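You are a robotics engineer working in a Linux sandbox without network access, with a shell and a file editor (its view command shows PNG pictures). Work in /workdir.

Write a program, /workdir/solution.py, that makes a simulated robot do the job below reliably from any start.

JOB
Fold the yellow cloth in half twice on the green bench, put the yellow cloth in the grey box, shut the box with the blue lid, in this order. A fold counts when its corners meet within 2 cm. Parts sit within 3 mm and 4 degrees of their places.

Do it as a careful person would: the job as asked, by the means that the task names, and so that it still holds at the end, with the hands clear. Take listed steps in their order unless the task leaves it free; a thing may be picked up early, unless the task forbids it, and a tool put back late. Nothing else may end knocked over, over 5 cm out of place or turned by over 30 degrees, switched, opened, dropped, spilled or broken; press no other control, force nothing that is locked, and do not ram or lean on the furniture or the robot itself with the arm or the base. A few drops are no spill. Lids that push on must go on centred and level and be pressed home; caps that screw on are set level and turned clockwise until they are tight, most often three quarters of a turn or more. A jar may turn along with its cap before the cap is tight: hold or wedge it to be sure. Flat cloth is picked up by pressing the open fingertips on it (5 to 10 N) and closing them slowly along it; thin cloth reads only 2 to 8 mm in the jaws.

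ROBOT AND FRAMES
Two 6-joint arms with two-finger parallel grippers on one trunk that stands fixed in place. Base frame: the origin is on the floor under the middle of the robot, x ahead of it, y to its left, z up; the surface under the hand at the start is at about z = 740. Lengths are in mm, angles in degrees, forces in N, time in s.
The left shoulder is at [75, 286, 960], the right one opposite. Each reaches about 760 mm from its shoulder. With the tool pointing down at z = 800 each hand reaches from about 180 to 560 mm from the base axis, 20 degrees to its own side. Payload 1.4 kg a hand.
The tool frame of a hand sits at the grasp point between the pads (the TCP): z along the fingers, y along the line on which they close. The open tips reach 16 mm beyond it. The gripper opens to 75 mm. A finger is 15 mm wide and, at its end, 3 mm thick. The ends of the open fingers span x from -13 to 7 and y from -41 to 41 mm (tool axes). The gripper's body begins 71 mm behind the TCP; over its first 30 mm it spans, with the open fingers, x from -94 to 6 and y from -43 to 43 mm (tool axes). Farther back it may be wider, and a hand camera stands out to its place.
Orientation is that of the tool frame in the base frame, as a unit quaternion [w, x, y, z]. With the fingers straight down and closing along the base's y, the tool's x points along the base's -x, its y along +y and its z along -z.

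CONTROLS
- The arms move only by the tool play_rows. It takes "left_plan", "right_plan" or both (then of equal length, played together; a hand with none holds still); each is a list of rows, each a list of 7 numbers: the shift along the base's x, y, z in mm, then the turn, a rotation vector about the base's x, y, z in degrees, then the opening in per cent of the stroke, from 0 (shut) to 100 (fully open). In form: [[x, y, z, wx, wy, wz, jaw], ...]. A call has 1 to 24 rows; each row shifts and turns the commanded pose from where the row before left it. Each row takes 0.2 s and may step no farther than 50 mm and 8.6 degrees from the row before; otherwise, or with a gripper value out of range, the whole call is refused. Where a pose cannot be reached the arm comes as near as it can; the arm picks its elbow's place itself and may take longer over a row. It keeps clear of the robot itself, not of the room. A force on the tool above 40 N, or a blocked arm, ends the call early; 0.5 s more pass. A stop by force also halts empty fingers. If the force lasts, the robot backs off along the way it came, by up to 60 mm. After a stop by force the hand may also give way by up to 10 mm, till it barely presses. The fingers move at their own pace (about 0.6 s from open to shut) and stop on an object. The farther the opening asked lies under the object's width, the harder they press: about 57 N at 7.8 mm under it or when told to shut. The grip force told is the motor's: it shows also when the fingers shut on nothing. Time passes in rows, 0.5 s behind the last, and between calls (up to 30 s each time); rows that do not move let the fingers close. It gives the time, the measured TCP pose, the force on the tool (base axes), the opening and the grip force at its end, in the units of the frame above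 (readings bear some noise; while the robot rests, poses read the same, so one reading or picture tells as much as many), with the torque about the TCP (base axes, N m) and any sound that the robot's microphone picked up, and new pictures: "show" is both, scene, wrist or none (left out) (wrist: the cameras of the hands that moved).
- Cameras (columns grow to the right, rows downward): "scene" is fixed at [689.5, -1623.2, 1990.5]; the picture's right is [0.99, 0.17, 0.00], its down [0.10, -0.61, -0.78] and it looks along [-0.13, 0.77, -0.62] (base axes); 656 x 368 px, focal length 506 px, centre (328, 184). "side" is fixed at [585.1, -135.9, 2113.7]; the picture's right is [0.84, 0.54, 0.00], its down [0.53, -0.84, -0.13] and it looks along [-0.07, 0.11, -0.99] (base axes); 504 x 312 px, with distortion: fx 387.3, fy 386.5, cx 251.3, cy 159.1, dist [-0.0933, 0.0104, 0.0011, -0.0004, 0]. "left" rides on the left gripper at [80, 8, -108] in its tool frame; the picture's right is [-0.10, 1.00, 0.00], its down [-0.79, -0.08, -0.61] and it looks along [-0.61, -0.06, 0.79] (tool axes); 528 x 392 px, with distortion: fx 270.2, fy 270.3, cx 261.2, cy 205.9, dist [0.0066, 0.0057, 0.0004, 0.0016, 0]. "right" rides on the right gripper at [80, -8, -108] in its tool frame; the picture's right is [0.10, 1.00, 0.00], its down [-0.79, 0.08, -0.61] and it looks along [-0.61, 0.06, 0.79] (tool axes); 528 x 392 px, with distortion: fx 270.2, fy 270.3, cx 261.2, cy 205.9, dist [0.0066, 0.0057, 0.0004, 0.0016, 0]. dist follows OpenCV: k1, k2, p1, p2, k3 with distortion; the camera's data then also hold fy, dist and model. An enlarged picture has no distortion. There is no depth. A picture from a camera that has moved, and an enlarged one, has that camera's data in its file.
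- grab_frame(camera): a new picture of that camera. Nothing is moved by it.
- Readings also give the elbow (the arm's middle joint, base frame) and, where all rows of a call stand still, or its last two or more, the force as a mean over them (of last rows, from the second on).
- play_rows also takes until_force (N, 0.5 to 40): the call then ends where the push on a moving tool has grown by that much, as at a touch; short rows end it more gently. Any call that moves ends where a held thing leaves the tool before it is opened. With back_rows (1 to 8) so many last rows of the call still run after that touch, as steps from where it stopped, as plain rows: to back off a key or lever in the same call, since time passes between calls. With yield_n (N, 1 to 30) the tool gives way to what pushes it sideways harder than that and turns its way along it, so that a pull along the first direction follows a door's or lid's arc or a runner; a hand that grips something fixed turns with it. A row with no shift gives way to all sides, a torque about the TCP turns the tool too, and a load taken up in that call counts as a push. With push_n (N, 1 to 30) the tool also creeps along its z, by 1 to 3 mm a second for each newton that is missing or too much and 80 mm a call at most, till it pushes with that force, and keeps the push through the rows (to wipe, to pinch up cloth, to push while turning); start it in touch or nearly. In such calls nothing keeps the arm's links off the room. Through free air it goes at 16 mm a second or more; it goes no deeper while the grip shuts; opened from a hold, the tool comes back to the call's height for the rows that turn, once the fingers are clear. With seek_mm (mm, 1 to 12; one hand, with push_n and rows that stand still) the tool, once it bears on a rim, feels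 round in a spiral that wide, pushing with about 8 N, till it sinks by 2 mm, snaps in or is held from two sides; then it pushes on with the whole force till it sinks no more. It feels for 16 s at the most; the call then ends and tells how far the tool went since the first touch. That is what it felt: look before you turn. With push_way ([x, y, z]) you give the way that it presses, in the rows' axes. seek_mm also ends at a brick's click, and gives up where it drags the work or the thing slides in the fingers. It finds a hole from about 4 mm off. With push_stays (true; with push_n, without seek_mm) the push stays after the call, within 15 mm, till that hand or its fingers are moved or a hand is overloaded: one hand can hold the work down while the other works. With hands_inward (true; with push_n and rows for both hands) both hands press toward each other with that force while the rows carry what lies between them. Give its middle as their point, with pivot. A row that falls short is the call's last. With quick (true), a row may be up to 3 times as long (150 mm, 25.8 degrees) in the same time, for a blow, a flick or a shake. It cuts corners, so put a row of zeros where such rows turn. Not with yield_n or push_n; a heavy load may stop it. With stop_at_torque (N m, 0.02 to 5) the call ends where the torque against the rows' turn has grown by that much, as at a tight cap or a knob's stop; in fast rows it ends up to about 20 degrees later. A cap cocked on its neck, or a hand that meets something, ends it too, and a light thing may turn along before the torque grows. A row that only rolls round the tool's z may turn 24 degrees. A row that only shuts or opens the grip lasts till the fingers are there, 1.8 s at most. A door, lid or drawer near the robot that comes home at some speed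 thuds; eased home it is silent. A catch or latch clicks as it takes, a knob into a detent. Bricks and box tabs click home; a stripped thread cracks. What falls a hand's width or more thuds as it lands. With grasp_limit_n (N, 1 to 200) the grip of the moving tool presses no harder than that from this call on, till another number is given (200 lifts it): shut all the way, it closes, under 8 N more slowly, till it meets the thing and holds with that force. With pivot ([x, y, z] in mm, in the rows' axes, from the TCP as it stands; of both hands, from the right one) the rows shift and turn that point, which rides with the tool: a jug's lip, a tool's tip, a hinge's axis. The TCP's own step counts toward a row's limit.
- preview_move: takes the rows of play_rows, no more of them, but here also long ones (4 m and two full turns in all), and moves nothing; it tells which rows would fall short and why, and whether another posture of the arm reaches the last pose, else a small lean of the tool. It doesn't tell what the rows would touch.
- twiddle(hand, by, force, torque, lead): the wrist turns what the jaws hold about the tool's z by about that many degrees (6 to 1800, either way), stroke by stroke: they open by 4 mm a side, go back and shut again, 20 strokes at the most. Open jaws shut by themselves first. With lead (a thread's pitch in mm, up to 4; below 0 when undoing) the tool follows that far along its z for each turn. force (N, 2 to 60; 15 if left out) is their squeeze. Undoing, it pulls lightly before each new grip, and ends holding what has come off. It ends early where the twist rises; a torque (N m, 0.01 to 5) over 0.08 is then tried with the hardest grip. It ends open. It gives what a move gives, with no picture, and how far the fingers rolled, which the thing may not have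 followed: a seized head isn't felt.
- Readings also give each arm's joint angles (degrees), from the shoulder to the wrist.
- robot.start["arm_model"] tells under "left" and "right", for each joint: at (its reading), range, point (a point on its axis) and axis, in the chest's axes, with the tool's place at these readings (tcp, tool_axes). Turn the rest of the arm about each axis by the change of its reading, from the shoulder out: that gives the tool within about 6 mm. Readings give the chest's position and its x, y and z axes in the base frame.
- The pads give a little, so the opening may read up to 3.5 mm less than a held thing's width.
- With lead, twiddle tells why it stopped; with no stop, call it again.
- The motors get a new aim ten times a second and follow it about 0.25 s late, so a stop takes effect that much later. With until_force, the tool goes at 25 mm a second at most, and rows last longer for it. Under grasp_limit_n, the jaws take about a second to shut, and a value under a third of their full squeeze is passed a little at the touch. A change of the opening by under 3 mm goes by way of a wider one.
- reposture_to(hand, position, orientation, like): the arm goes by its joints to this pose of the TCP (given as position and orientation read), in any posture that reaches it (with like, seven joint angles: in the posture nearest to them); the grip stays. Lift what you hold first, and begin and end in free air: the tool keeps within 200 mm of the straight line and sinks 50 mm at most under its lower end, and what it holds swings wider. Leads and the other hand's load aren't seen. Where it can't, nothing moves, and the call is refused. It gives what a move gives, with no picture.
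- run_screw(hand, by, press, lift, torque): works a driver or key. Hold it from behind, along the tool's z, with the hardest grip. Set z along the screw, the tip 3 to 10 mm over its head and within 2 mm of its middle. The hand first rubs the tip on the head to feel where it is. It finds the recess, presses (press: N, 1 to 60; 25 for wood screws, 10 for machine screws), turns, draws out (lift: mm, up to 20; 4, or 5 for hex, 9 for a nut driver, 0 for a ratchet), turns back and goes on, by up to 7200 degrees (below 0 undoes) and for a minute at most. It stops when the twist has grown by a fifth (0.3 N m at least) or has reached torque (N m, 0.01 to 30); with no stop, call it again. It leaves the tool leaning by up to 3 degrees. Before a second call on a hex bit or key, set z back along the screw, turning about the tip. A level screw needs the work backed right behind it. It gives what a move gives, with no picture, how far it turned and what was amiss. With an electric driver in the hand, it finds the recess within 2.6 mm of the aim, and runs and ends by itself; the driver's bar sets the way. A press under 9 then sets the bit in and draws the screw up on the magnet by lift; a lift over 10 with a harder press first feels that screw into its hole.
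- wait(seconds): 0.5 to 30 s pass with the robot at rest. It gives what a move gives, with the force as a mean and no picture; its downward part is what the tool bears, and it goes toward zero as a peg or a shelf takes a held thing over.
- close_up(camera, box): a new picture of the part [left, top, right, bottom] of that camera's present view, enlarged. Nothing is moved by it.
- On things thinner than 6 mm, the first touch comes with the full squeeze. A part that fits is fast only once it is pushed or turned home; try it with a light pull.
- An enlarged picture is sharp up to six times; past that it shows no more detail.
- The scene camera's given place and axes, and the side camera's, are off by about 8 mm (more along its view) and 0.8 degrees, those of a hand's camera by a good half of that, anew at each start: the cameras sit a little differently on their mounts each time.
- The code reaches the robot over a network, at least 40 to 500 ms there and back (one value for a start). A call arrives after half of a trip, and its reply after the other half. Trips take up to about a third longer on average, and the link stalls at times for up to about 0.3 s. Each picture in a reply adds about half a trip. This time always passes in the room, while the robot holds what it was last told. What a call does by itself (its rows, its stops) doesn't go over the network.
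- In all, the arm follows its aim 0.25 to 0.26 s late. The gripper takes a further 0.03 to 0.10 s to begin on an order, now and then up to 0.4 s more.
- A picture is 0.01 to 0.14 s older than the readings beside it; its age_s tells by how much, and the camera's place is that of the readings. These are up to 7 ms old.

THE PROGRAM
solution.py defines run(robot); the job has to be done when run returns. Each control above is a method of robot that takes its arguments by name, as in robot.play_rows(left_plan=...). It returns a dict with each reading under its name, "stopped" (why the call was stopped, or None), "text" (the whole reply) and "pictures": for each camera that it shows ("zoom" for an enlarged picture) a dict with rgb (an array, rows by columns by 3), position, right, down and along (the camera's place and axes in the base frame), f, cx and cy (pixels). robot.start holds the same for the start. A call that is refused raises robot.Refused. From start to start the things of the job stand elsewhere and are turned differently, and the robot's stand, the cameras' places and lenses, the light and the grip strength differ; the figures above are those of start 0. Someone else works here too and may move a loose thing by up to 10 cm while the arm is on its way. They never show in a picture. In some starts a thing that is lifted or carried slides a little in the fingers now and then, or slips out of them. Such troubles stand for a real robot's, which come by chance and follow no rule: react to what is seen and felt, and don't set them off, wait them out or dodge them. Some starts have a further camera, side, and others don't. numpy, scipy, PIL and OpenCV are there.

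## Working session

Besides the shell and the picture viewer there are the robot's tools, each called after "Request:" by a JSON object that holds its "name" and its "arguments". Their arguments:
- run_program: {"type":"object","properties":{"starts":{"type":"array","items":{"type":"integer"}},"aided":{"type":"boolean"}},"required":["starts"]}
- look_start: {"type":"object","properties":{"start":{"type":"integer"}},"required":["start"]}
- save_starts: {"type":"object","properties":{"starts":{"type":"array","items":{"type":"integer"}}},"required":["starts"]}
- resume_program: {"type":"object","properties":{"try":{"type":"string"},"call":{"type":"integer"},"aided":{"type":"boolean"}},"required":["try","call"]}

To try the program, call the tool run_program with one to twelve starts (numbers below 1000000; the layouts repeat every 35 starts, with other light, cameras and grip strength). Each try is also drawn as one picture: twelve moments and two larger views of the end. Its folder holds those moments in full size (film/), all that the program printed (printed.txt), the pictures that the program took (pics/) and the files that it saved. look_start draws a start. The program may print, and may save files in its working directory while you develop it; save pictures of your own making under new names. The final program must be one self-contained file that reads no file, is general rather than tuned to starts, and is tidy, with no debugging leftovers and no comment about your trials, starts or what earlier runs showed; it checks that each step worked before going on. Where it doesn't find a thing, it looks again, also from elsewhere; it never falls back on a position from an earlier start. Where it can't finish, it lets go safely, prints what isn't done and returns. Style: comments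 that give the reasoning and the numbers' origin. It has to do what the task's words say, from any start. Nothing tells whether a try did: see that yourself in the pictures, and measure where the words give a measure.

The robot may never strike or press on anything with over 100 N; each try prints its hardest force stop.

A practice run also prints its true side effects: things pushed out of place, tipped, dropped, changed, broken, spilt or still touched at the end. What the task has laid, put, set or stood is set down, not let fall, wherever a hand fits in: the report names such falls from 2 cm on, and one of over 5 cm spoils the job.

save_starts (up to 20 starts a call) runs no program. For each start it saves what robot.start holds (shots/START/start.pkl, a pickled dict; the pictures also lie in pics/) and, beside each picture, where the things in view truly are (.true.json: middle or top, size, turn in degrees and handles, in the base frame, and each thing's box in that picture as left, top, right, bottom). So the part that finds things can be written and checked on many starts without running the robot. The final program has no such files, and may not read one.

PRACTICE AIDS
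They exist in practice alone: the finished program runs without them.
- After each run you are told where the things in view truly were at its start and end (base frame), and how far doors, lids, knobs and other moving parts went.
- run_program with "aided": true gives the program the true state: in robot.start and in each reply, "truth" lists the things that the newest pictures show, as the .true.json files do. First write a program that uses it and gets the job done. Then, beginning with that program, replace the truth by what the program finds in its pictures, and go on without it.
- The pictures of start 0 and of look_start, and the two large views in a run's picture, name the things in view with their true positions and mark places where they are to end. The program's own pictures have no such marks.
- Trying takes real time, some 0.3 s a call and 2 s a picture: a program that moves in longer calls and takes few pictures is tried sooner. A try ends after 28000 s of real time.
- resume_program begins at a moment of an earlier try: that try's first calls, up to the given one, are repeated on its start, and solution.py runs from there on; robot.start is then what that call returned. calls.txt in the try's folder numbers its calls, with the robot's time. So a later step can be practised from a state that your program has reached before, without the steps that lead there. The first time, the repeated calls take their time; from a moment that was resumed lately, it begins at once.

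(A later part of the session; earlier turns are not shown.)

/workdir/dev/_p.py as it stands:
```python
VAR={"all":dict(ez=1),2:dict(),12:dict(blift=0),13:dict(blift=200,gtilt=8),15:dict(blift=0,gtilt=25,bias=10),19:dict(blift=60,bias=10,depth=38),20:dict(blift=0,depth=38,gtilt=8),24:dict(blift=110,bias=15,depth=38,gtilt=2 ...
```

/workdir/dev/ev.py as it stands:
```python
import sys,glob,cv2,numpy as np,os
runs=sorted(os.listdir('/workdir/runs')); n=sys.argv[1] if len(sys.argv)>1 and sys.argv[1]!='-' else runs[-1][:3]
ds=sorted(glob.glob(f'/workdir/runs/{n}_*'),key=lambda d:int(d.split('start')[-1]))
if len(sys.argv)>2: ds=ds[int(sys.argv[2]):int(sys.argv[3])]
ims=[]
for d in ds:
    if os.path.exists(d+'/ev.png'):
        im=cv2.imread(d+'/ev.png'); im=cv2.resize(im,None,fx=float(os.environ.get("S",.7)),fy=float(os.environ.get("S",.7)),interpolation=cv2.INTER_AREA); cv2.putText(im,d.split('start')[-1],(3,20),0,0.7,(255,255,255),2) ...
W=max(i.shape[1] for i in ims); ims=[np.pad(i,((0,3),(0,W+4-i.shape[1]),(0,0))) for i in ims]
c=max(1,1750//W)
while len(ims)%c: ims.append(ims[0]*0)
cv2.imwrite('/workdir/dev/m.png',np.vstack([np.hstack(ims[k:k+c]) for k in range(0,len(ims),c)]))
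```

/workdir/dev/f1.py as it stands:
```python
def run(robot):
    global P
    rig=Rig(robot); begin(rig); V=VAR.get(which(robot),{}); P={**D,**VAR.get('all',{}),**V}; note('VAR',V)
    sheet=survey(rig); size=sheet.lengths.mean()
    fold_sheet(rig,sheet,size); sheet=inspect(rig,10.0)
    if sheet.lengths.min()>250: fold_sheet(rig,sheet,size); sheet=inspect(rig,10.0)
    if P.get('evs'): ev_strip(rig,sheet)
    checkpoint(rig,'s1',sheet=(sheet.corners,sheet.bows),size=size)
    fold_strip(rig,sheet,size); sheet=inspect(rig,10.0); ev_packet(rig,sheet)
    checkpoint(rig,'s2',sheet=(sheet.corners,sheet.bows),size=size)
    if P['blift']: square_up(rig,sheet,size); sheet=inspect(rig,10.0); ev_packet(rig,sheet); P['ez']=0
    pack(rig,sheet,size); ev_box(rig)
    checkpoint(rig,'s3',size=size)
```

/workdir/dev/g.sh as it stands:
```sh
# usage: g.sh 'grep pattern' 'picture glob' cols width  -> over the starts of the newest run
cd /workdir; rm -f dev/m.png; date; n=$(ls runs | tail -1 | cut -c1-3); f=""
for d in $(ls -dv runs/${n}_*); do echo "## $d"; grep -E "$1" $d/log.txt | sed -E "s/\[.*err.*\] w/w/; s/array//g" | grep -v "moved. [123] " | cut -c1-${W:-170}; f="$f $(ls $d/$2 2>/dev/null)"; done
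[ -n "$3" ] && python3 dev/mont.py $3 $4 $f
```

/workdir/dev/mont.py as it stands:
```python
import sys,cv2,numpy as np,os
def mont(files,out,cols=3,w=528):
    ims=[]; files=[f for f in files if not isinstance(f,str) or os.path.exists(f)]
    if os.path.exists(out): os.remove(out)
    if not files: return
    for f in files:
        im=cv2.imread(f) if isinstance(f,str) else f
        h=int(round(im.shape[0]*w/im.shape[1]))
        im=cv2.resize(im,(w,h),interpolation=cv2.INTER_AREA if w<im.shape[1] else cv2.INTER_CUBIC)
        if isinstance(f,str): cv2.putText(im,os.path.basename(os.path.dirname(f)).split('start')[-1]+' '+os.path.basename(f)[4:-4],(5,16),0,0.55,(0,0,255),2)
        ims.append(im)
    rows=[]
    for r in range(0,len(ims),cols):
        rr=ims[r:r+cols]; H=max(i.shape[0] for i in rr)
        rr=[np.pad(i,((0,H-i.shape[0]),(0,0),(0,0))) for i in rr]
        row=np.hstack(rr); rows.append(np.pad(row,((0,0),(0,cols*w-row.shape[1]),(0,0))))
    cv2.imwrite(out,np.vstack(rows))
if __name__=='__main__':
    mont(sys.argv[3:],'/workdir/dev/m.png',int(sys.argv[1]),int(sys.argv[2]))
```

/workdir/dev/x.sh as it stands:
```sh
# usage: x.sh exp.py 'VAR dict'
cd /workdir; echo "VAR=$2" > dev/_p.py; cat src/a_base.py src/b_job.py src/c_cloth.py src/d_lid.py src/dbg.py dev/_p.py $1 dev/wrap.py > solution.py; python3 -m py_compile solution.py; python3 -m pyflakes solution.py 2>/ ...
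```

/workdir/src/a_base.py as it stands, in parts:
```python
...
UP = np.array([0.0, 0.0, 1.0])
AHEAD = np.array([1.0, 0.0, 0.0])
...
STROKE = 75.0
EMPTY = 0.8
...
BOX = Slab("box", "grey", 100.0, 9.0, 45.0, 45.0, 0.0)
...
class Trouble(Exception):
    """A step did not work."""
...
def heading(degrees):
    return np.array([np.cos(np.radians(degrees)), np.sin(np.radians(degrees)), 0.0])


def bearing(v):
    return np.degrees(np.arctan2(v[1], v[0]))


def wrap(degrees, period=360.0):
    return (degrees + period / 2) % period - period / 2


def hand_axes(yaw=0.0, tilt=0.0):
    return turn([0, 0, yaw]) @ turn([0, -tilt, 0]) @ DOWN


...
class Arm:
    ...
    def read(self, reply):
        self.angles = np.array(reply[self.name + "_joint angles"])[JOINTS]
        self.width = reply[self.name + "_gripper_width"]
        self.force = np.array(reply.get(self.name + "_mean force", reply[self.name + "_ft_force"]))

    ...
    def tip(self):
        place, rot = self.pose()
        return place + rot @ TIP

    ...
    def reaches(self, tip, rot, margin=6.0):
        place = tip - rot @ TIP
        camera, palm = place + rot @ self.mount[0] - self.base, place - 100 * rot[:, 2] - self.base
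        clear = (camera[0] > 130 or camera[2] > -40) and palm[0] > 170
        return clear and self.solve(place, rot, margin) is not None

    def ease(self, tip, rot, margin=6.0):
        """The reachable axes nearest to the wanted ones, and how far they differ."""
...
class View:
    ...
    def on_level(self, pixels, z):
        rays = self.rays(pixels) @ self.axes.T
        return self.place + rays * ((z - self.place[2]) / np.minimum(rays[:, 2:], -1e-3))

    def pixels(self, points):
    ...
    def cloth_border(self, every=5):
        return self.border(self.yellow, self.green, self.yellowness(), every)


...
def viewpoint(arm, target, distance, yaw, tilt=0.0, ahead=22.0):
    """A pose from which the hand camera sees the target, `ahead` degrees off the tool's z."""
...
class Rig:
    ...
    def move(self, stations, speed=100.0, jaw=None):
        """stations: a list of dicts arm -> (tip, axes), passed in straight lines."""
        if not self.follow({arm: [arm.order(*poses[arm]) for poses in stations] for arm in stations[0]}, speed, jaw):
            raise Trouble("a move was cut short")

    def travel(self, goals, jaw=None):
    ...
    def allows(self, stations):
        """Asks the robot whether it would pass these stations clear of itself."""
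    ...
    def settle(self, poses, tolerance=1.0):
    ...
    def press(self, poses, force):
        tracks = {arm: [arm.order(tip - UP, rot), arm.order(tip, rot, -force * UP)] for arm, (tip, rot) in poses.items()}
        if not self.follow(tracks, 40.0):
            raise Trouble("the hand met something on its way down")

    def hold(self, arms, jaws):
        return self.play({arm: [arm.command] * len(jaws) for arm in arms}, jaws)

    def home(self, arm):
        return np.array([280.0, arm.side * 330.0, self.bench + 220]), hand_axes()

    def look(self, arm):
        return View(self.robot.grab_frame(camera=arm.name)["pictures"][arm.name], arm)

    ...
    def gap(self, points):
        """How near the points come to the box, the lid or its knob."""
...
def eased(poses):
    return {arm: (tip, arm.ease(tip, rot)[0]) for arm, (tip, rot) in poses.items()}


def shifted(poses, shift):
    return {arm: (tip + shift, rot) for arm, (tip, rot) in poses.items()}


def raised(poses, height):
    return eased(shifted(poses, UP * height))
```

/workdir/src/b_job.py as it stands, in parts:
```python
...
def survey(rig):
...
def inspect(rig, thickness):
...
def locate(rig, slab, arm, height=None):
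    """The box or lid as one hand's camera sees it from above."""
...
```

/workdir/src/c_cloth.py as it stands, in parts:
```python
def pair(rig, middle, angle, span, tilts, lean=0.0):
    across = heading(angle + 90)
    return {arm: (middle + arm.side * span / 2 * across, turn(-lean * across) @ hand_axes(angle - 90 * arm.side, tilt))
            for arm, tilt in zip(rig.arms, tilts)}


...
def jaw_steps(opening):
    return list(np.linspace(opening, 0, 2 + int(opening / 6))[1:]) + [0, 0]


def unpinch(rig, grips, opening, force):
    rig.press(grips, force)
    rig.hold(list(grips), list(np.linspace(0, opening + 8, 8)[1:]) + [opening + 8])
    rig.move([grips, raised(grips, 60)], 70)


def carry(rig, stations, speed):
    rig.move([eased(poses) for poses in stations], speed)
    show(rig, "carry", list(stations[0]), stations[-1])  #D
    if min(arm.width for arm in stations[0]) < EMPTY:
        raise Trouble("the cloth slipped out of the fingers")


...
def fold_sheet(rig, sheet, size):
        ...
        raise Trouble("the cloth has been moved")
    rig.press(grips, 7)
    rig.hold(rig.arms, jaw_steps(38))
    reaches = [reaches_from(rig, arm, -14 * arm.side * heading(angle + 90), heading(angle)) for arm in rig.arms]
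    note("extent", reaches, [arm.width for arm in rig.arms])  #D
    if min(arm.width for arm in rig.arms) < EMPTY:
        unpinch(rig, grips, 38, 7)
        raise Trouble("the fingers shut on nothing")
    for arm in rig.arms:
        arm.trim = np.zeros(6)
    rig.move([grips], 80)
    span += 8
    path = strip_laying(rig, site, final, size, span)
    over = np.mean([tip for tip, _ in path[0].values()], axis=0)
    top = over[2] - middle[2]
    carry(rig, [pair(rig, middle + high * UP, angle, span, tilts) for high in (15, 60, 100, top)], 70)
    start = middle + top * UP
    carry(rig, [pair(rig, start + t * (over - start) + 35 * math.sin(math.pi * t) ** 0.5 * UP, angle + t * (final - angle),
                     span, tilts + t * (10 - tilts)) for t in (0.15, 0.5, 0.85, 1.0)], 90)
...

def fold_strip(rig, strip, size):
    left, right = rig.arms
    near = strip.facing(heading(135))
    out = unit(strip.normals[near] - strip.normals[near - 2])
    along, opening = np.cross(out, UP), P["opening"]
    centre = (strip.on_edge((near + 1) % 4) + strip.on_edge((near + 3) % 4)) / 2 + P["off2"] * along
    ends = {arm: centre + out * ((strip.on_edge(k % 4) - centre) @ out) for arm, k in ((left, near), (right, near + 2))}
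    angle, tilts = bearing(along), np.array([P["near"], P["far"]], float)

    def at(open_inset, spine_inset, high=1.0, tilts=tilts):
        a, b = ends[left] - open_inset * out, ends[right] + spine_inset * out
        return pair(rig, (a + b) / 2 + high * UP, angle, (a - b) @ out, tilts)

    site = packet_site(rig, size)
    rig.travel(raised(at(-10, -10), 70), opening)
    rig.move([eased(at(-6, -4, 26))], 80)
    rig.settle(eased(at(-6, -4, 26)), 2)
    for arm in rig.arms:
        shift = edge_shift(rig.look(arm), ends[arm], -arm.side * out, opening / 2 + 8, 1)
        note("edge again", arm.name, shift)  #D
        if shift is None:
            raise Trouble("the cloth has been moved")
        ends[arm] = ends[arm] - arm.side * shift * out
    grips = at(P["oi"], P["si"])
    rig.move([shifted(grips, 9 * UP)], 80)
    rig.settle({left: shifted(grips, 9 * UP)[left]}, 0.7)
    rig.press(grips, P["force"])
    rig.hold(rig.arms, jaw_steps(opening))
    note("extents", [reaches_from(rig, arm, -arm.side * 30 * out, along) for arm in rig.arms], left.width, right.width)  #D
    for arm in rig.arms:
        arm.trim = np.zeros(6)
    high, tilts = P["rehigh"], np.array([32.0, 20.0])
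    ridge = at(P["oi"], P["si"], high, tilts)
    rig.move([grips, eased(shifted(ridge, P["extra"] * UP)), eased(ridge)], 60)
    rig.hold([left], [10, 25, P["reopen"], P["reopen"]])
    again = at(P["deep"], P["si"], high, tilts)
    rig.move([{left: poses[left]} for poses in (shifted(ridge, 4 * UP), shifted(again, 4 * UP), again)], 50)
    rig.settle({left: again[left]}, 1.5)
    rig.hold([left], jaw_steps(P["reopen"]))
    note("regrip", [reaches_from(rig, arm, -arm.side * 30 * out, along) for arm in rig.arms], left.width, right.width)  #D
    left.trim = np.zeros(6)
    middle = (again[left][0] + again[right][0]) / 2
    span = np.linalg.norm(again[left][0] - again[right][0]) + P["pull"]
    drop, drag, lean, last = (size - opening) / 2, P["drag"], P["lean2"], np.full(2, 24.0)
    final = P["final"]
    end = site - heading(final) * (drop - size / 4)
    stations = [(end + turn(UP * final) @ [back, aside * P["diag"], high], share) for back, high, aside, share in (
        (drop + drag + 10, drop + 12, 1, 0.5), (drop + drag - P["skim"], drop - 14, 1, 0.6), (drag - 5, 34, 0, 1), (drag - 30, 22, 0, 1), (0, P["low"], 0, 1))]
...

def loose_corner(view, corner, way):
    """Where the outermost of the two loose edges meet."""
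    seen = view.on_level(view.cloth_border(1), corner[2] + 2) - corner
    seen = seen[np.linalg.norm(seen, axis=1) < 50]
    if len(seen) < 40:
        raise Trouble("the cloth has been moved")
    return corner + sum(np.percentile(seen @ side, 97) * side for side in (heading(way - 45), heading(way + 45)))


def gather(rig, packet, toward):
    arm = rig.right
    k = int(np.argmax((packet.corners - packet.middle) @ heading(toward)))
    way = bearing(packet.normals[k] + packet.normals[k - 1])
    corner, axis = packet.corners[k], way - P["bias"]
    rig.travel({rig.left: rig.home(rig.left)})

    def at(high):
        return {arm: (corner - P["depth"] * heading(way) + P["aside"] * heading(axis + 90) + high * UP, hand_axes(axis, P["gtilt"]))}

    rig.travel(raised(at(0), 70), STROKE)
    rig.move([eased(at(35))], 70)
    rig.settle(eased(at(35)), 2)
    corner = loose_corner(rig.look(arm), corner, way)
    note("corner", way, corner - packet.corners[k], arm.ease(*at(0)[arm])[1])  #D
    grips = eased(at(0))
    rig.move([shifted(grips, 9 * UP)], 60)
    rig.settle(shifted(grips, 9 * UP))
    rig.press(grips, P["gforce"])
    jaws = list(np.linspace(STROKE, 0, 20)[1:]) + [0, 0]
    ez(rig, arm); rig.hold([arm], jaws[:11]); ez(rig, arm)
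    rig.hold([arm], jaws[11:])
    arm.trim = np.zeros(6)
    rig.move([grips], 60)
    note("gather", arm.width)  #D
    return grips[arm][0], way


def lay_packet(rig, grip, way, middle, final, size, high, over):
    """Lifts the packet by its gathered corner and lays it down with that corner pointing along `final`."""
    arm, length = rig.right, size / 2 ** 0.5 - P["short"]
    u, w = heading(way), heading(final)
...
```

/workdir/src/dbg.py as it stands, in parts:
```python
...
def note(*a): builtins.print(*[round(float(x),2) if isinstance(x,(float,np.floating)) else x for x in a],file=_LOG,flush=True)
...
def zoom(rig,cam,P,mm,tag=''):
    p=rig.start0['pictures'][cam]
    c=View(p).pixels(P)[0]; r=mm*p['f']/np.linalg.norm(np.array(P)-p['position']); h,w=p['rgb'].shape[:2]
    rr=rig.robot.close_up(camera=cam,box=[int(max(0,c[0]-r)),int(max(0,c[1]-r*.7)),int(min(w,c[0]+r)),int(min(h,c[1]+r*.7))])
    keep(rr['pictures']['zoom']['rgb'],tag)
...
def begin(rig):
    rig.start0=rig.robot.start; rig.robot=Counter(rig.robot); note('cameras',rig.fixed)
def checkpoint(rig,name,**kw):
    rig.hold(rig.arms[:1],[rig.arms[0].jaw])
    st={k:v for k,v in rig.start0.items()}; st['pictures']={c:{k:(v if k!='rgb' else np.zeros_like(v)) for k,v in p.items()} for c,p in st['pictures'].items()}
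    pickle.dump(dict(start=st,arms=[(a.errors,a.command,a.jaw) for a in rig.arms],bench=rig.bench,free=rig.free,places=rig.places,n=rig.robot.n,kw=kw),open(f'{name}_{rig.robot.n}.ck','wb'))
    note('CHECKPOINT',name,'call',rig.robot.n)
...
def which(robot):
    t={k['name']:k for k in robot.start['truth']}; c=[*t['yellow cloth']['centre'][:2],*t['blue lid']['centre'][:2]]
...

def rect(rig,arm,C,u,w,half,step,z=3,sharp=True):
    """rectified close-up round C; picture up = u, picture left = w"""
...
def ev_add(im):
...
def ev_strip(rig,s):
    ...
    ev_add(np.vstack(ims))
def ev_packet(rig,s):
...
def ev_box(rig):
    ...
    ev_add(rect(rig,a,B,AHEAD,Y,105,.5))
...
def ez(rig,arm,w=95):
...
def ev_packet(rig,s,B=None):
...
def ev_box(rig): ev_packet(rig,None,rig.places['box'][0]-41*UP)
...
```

```bash
cd /workdir && cp -r src dev/src_055 && python3 - <<'E'
s=open('src/c_cloth.py').read()
i=s.index('def loose_corner')
s=s[:i]+'''def loose_corner(view, corner, way):
    """Where the outermost of the two loose edges meet."""
    seen = view.on_level(view.cloth_border(1), corner[2] + 2) - corner
    seen = seen[np.linalg.norm(seen, axis=1) < 50]
    if len(seen) < 40:
        raise Trouble("the cloth has been moved")
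    return corner + sum(np.percentile(seen @ side, 97) * side for side in (heading(way - 45), heading(way + 45)))


def find_grip(rig, packet):
    arm = rig.right
    k = int(np.argmax((packet.corners - packet.middle) @ heading(45)))
    way = bearing(packet.normals[k] + packet.normals[k - 1])
    above = {arm: (packet.corners[k] - P["depth"] * heading(way) + 35 * UP, hand_axes(way, P["gtilt"]))}
    rig.travel(raised(above, 35), STROKE)
    rig.move([eased(above)], 70)
    rig.settle(eased(above), 2)
    corner = loose_corner(rig.look(arm), packet.corners[k], way)
    note("corner", way, corner - packet.corners[k], arm.ease(above[arm][0] - 35 * UP, above[arm][1])[1])  #D
    return corner - P["depth"] * heading(way), way


def gather(rig, grip, way, opening):
    arm = rig.right
    grips = eased({arm: (grip, hand_axes(way, P["gtilt"]))})
    rig.move([shifted(grips, 35 * UP), shifted(grips, 9 * UP)], 60, opening)
    rig.settle(shifted(grips, 9 * UP))
    rig.press(grips, P["gforce"])
    ez(rig, arm)  #D
    rig.hold([arm], list(np.linspace(opening, 0, 20)[1:]) + [0, 0])
    arm.trim = np.zeros(6)
    rig.move([grips], 60)
    note("gather", arm.width)  #D


def lift_packet(rig, grip, way, high):
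    carry(rig, [{rig.right: (grip + up * UP - P["peel"] * min(up, 160) * heading(way), hand_axes(way, tilt))}
                for up, tilt in ((15, P["gtilt"]), (high / 2, P["ltilt"]), (high, P["htilt"]))], 70)


def lay_packet(rig, way, end, final, drag, high):
    """Lays the hanging packet down so that the fingers end at `end`, with the corner pointing along `final`."""
    arm, w, length = rig.right, heading(final), P["length"]
    path = [(end + forward * w + up * UP, tilt) for forward, up, tilt in (
        (P["trail"] - length - drag, high, P["htilt"]), (P["trail"] - length - drag, length - 10, P["htilt"]),
        (P["trail"] + 10 - length - drag, length - 35, P["htilt"]), (25 - length / 2 - drag, length / 2 - 5, P["htilt"]),
        (-10 - drag, 35, P["ltilt"]), (0, P["glow"], P["ltilt"]))]
    start = arm.tip()
    carry(rig, [{arm: (start + t * (path[0][0] - start), hand_axes(way + t * (final - way), P["htilt"]))} for t in (0.25, 0.5, 0.75, 1)], 90)
    if not drag: zoom(rig, "scene", path[0][0] - 100 * UP, 220, "hang")  #D
    carry(rig, [{arm: (place, hand_axes(final, tilt))} for place, tilt in path[1:]], 50)
    rig.hold([arm], [8, 14, 20, 26, 32, 32])
    poses = {arm: (path[-1][0], hand_axes(final, P["ltilt"]))}
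    rig.move([raised(poses, 40), raised(poses, 80)], 60)


def square_up(rig, packet, size):
    room = rig.room()
    rim = np.array([[a, b, 0] for a in (-1, 0, 1) for b in (-1, 0, 1)]) * size / 4
    sites = [np.array([x, y, rig.bench]) for x in range(400, 480, 10) for y in range(-70, 30, 10)]
    site = min(sites, key=lambda site: 3 * max(0, 20 - room(site + rim).min()) + 2 * max(0, 70 - rig.gap(site + rim))
               + math.hypot(site[0] - 410, site[1] + 50))
    grip, way = find_grip(rig, packet)
    gather(rig, grip, way, STROKE)
    lift_packet(rig, grip, way, 190)
    ev_fin(rig, way)  #D
    end = site + (size / 8 ** 0.5 - P["depth"]) * heading(45)
    lay_packet(rig, way, end, 45, P["bdrag"], 190)
    rig.places["cloth"] = site
    return end


def pack(rig, grip, size):
    box = rig.places["box"]
    gather(rig, grip - P["deeper"] * heading(45), 45, P["reopen2"])
    lift_packet(rig, grip, 45, 225)
    final = 45 + wrap(bearing(box[1][:, 0]), 90)
    end = box[0] - UP * (BOX.depth - 4) + (size / 8 ** 0.5 - P["depth"] + P["fwd"]) * heading(final)
    lay_packet(rig, 45, end, final, 0, 222)
'''
s=s.replace('''    for arm in rig.arms:
        arm.trim = np.zeros(6)
    high, tilts = P["rehigh"]''','''    if left.width < 1.9 or right.width < EMPTY:
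        unpinch(rig, grips, opening, P["force"])
        raise Trouble("the fingers did not get both layers")
    for arm in rig.arms:
        arm.trim = np.zeros(6)
    high, tilts = P["rehigh"]''')
s=s.replace('def fold_strip(rig, strip, size):','def fold_strip(rig, strip, size, attempt):').replace('''grips = at(P["oi"], P["si"])''','''inset = P["oi"] - 1.5 * attempt
    grips = at(inset, P["si"])''').replace('''ridge = at(P["oi"], P["si"], high, tilts)''','''ridge = at(inset, P["si"], high, tilts)''')
open('src/c_cloth.py','w').write(s)
s=open('src/dbg.py').read()
i=s.index('D=dict(')
s=s[:i]+'''def cz(rig,arm,C,mm):
    v=View(rig.start0['pictures'][arm.name],arm); c=v.pixels(C)[0]; r=mm*v.focal/np.linalg.norm(C-v.place)
    box=[int(max(0,c[0]-r)),int(max(0,c[1]-r)),int(min(528,c[0]+r)),int(min(392,c[1]+r))]
    if box[2]-box[0]<12 or box[3]-box[1]<12: return ev_add(np.zeros((300,300,3),np.uint8))
    pic=rig.robot.close_up(camera=arm.name,box=box)['pictures']['zoom']; im=pic['rgb']; w=View(pic,arm)
    im=np.clip(im.astype(np.float32)*2.4-1.4*cv2.GaussianBlur(im,(0,0),5),0,255).astype(np.uint8)
    L=int(20*w.focal/np.linalg.norm(C-w.place)); im[-14:-10,10:10+L]=(255,0,0); ev_add(im)
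def ev_fin(rig,way):
    if not P.get('fin'): return
    a=rig.left; C=rig.right.tip()+18*heading(way)
    for d,yaw,tilt in((150,way-105,35),(150,way-90,35),(180,way-90,35),(180,way-75,30)):
        g={a:(C-d*heading(yaw)+10*UP,hand_axes(yaw,tilt))}
        if a.reaches(*g[a]) and rig.allows([g]): break
    rig.travel(g,75); cz(rig,a,C,45); rig.travel({a:rig.home(a)})
def ev_spike(rig,C):
    a=rig.left; yaw=-70; rig.travel({rig.right:rig.home(rig.right)})
    g=eased({a:(C-70*heading(yaw)+35*UP,hand_axes(yaw,38))})
    rig.travel(raised(g,60),75); rig.move([g],80); cz(rig,a,C+10*UP,45); rig.move([raised(g,80)],80); rig.travel({a:rig.home(a)})
D=dict(off=1.5,lean1=10,drag1=30,push=15,down=6,oi=4,si=7,far=12,near=28,opening=38,force=6,pull=0,lean2=45,rehigh=10,extra=4,reopen=44,deep=22,drag=90,skim=30,low=16,diag=-20,off2=0,final=0,slope=10,
       depth=36,gtilt=8,gforce=6,ltilt=28,htilt=40,fwd=14,peel=0.3,glow=8,length=175,trail=40,bdrag=30,deeper=3,reopen2=65,fin=1)
'''
open('src/dbg.py','w').write(s)
open('dev/f1.py','w').write('''def run(robot):
    global P
    rig=Rig(robot); begin(rig); V=VAR.get(which(robot),{}); P={**D,**VAR.get('all',{}),**V}; note('VAR',V)
    sheet=survey(rig); size=sheet.lengths.mean()
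    fold_sheet(rig,sheet,size); sheet=inspect(rig,10.0)
    if sheet.lengths.min()>250: fold_sheet(rig,sheet,size); sheet=inspect(rig,10.0)
    if P.get('evs'): ev_strip(rig,sheet)
    checkpoint(rig,'s1',sheet=(sheet.corners,sheet.bows),size=size)
    for attempt in range(3):
        try: fold_strip(rig,sheet,size,attempt); break
        except Trouble as t: note('TROUBLE',t); sheet=inspect(rig,10.0)
    sheet=inspect(rig,10.0); ev_packet(rig,sheet)
    locate(rig,BOX,rig.right)
    checkpoint(rig,'s2',sheet=(sheet.corners,sheet.bows),size=size)
    rest(rig,sheet,size)
def rest(rig,sheet,size):
    grip=square_up(rig,sheet,size)
    ev_spike(rig,grip+18*heading(45))
    a=rig.right; M=rig.places['cloth']; rig.travel({a:viewpoint(a,M+[0,-10,0],330,0,-12,18)},75); ev_add(rect(rig,a,M,AHEAD,heading(90),105,.5))
    rig.travel(eased({a:(grip+70*UP,hand_axes(45,10))}),65)
    pack(rig,grip,size); ev_box(rig)
    checkpoint(rig,'s3',size=size)
''')
E
bash dev/x.sh dev/f1.py '{}'
```

```text
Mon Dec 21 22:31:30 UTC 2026
```

Request:
{"name": "run_program", "arguments": {"starts": [2,12,13,15,19,20,24], "aided": true}}

```text
start 2: the program ran to its end; ended at 226 s after 134 calls; force stops 0; side effects: none; picture: runs/056_start2/film.png
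truly, at the start (base frame, mm): yellow cloth middle [447.0, -26.0, 741.0]; green bench top [549.0, -50.0, 740.0], turned -90.0 degrees; box top [400.0, -370.0, 744.0], turned -90.0 degrees; blue lid middle [412.0, 326.0, 758.0], turned -103.0 degrees; grey box middle [400.0, -370.0, 762.0], turned -90.0 degrees
truly, at the end (base frame, mm): yellow cloth middle [375.0, -377.0, 761.0]; green bench top [549.0, -50.0, 740.0], turned -90.0 degrees; box top [400.0, -370.0, 744.0], turned -90.0 degrees; blue lid middle [412.0, 326.0, 758.0], turned -103.0 degrees; grey box middle [400.0, -370.0, 762.0], turned -90.0 degrees

start 12: the program ran to its end; ended at 227 s after 128 calls; force stops 0; side effects: none; picture: runs/056_start12/film.png
truly, at the start (base frame, mm): yellow cloth middle [458.0, -19.0, 741.0]; green bench top [599.0, 0.0, 740.0], turned -90.0 degrees; box top [450.0, -320.0, 744.0], turned -90.0 degrees; blue lid middle [472.0, 371.0, 758.0], turned 111.0 degrees; grey box middle [450.0, -320.0, 762.0], turned -90.0 degrees
truly, at the end (base frame, mm): yellow cloth middle [438.0, -338.0, 765.0]; green bench top [599.0, 0.0, 740.0], turned -90.0 degrees; box top [450.0, -320.0, 744.0], turned -90.0 degrees; blue lid middle [472.0, 371.0, 758.0], turned 111.0 degrees; grey box middle [450.0, -320.0, 762.0], turned -90.0 degrees

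start 13: the program ran to its end; ended at 239 s after 120 calls; force stops 0; side effects: none; picture: runs/056_start13/film.png
truly, at the start (base frame, mm): yellow cloth middle [426.0, -17.0, 741.0]; green bench top [599.0, 0.0, 740.0], turned -90.0 degrees; box top [450.0, -320.0, 744.0], turned -90.0 degrees; blue lid middle [504.0, 355.0, 758.0], turned 124.0 degrees; grey box middle [450.0, -320.0, 762.0], turned -90.0 degrees
truly, at the end (base frame, mm): yellow cloth middle [439.0, -341.0, 764.0]; green bench top [599.0, 0.0, 740.0], turned -90.0 degrees; box top [450.0, -320.0, 744.0], turned -90.0 degrees; blue lid middle [504.0, 355.0, 758.0], turned 124.0 degrees; grey box middle [450.0, -320.0, 762.0], turned -90.0 degrees

start 15: the program ran to its end; ended at 257 s after 131 calls; force stops 0; side effects: none; picture: runs/056_start15/film.png
truly, at the start (base frame, mm): yellow cloth middle [434.0, -15.0, 741.0]; green bench top [599.0, 0.0, 740.0], turned -90.0 degrees; box top [450.0, -320.0, 744.0], turned -90.0 degrees; blue lid middle [448.0, 346.0, 758.0], turned -45.0 degrees; grey box middle [450.0, -320.0, 762.0], turned -90.0 degrees
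truly, at the end (base frame, mm): yellow cloth middle [434.0, -328.0, 763.0]; green bench top [599.0, 0.0, 740.0], turned -90.0 degrees; box top [450.0, -320.0, 744.0], turned -90.0 degrees; blue lid middle [448.0, 346.0, 758.0], turned -45.0 degrees; grey box middle [450.0, -320.0, 762.0], turned -90.0 degrees

start 19: the program ran to its end; ended at 240 s after 128 calls; force stops 0; side effects: none; picture: runs/056_start19/film.png
truly, at the start (base frame, mm): yellow cloth middle [464.0, -10.0, 741.0]; green bench top [649.0, -50.0, 740.0], turned -90.0 degrees; box top [500.0, -370.0, 744.0], turned -90.0 degrees; blue lid middle [498.0, 382.0, 758.0], turned -126.0 degrees; grey box middle [500.0, -370.0, 762.0], turned -90.0 degrees
truly, at the end (base frame, mm): yellow cloth middle [474.0, -382.0, 764.0]; green bench top [649.0, -50.0, 740.0], turned -90.0 degrees; box top [500.0, -370.0, 744.0], turned -90.0 degrees; blue lid middle [498.0, 382.0, 758.0], turned -126.0 degrees; grey box middle [500.0, -370.0, 762.0], turned -90.0 degrees

start 20: the program ran to its end; ended at 265 s after 132 calls; force stops 0; side effects: none; picture: runs/056_start20/film.png
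truly, at the start (base frame, mm): yellow cloth middle [449.0, 33.0, 741.0]; green bench top [549.0, 0.0, 740.0], turned -90.0 degrees; box top [400.0, -320.0, 744.0], turned -90.0 degrees; blue lid middle [538.0, 372.0, 758.0], turned 163.0 degrees; grey box middle [400.0, -320.0, 762.0], turned -90.0 degrees
truly, at the end (base frame, mm): yellow cloth middle [377.0, -322.0, 757.0]; green bench top [549.0, 0.0, 740.0], turned -90.0 degrees; box top [400.0, -320.0, 744.0], turned -90.0 degrees; blue lid middle [538.0, 372.0, 758.0], turned 163.0 degrees; grey box middle [400.0, -320.0, 762.0], turned -90.0 degrees

start 24: the program ran to its end; ended at 286 s after 129 calls; force stops 0; side effects: none; picture: runs/056_start24/film.png
truly, at the start (base frame, mm): yellow cloth middle [454.0, -19.0, 741.0]; green bench top [599.0, 0.0, 740.0], turned -90.0 degrees; box top [450.0, -320.0, 744.0], turned -90.0 degrees; blue lid middle [629.0, 313.0, 758.0], turned -155.0 degrees; grey box middle [450.0, -320.0, 762.0], turned -90.0 degrees
truly, at the end (base frame, mm): yellow cloth middle [445.0, -318.0, 758.0]; green bench top [599.0, 0.0, 740.0], turned -90.0 degrees; box top [450.0, -320.0, 744.0], turned -90.0 degrees; blue lid middle [629.0, 313.0, 758.0], turned -155.0 degrees; grey box middle [450.0, -320.0, 762.0], turned -90.0 degrees
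```

```bash
cd /workdir && W=200 bash dev/g.sh 'TROUBLE|STOPPED|extents|regrip|gather|corner|moved.*box'; S=.75 python3 dev/ev.py
```

```text
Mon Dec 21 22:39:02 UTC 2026
## runs/056_start2
STOPPED 74.8 ['stopped in row 6 (right hand): the held thing left the tool; the commanded pose is now the measured one'] [6.3, 6.1]
extents [[134.0, 130.0], [134.0, 134.0]] 2.8 2.0
regrip [[124.0, 122.0], [132.0, 139.0]] 5.5 2.0
corner 48.85 [5.1 7.3 0. ] 10.0
STOPPED 142.4 ['stopped in row 16 (right hand): the held thing left the tool; the commanded pose is now the measured one'] [12.5]
gather 3.9
gather 5.4
## runs/056_start12
extents [[136.0, 134.0], [133.0, 135.0]] 2.9 1.9
regrip [[124.0, 121.0], [131.0, 150.0]] 4.2 1.9
corner 52.87 [ 3.6 10.2  0. ] 15.0
gather 4.4
STOPPED 197.1 ['stopped in row 16 (right hand): the held thing left the tool; the commanded pose is now the measured one'] [12.4]
gather 3.9
## runs/056_start13
extents [[138.0, 133.0], [134.0, 141.0]] 4.7 4.6
regrip [[126.0, 123.0], [132.0, 142.0]] 4.0 1.8
corner 48.58 [5. 8. 0.] 10.0
gather 4.2
gather 4.5
## runs/056_start15
extents [[135.0, 132.0], [132.0, None]] 2.8 1.7
regrip [[124.0, 122.0], [135.0, 143.0]] 4.4 1.7
corner 50.99 [1.5 5.9 0. ] 10.0
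gather 4.7
gather 4.4
## runs/056_start19
extents [[130.0, 129.0], [134.0, 139.0]] 2.6 6.4
regrip [[145.0, 120.0], [132.0, 148.0]] 2.7 1.8
corner 52.1 [13.1  7.   0. ] 10.0
gather 3.5
gather 3.8
## runs/056_start20
extents [[135.0, 132.0], [131.0, None]] 5.3 1.9
regrip [[136.0, 125.0], [129.0, 137.0]] 3.8 1.8
corner 49.37 [13.9  7.   0. ] 10.0
gather 2.6
STOPPED 231.9 ['stopped in row 16 (right hand): the held thing left the tool; the commanded pose is now the measured one'] [9.9]
gather 2.5
## runs/056_start24
extents [[138.0, 134.0], [132.0, None]] 2.6 2.5
regrip [[134.0, 122.0], [131.0, 132.0]] 4.3 2.3
corner 47.97 [14.2 -0.6  0. ] 15.0
gather 4.6
STOPPED 245.0 ['stopped in row 15 (right hand): the held thing left the tool; the commanded pose is now the measured one'] [12.5]
gather 4.5
```

View /workdir/dev/m.png

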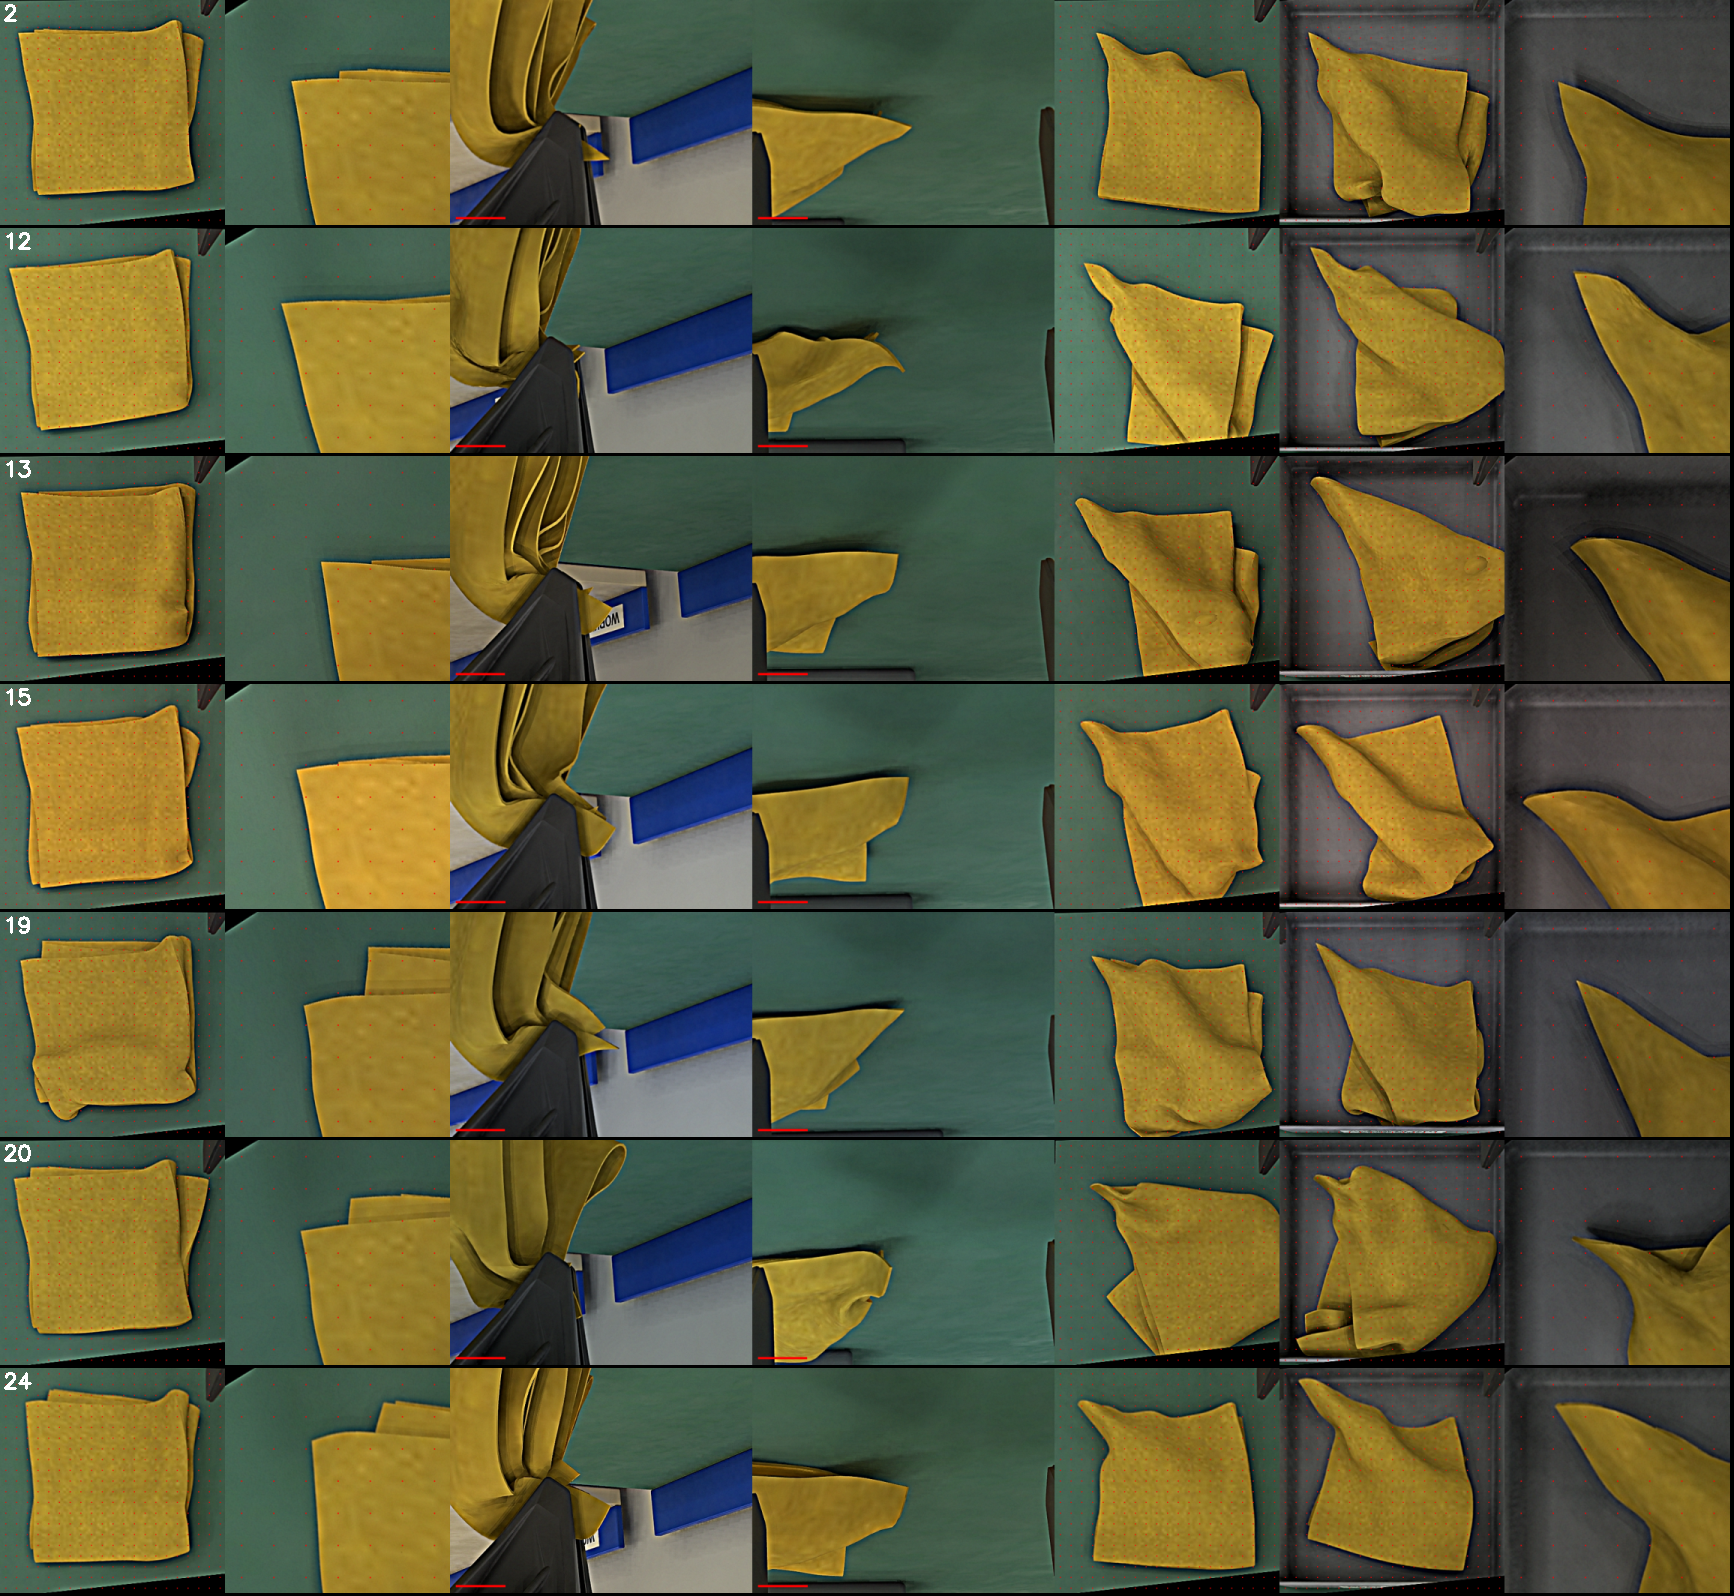

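```bash
cd /workdir && python3 - <<'E'
s=open('src/c_cloth.py').read()
s=s.replace('''        a, b = ends[left] - open_inset * out, ends[right] + spine_inset * out
        return pair(rig, (a + b) / 2 + high * UP, angle, (a - b) @ out, tilts)
''','''        a, b = ends[left] - open_inset * out, ends[right] + spine_inset * out
        poses = pair(rig, (a + b) / 2 + high * UP, angle, (a - b) @ out, tilts)
        return {arm: (tip + along * (P["skewl"] if arm is left else P["skew"]), rot) for arm, (tip, rot) in poses.items()}
''')
s=s.replace('''    rig.move([{left: poses[left]} for poses in (shifted(ridge, 4 * UP), shifted(again, 4 * UP), again)], 50)
    rig.settle({left: again[left]}, 1.5)
    rig.hold([left], jaw_steps(P["reopen"]))
''','''    low = shifted(again, (P["relow"] - high) * UP)
    rig.move([{left: poses[left]} for poses in (shifted(ridge, 4 * UP), shifted(again, 4 * UP), low)], 50)
    rig.settle({left: low[left]}, 1.5)
    ez(rig, left, 70)  #D
    rig.hold([left], jaw_steps(P["reopen"]))
''')
open('src/c_cloth.py','w').write(s)
s=open('src/dbg.py').read()
s=s.replace("final=0,slope=10,","final=0,slope=10,skew=0,skewl=0,relow=10,")
open('src/dbg.py','w').write(s)
s=open('dev/f1.py').read()
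s=s.replace("    locate(rig,BOX,rig.right)\n","    if P.get('only2'): return checkpoint(rig,'s2',sheet=(sheet.corners,sheet.bows),size=size)\n    locate(rig,BOX,rig.right)\n")
open('dev/f1.py','w').write(s)
E
bash dev/x.sh dev/f1.py '{"all":dict(only2=1,ez=1,skew=7),0:dict(relow=5,reopen=54),3:dict(relow=5,reopen=54),9:dict(relow=5,reopen=54),14:dict(relow=5,reopen=54),21:dict(relow=5,reopen=54),25:dict(relow=5,reopen=54)}'
```

```text
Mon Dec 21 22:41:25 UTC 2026
```

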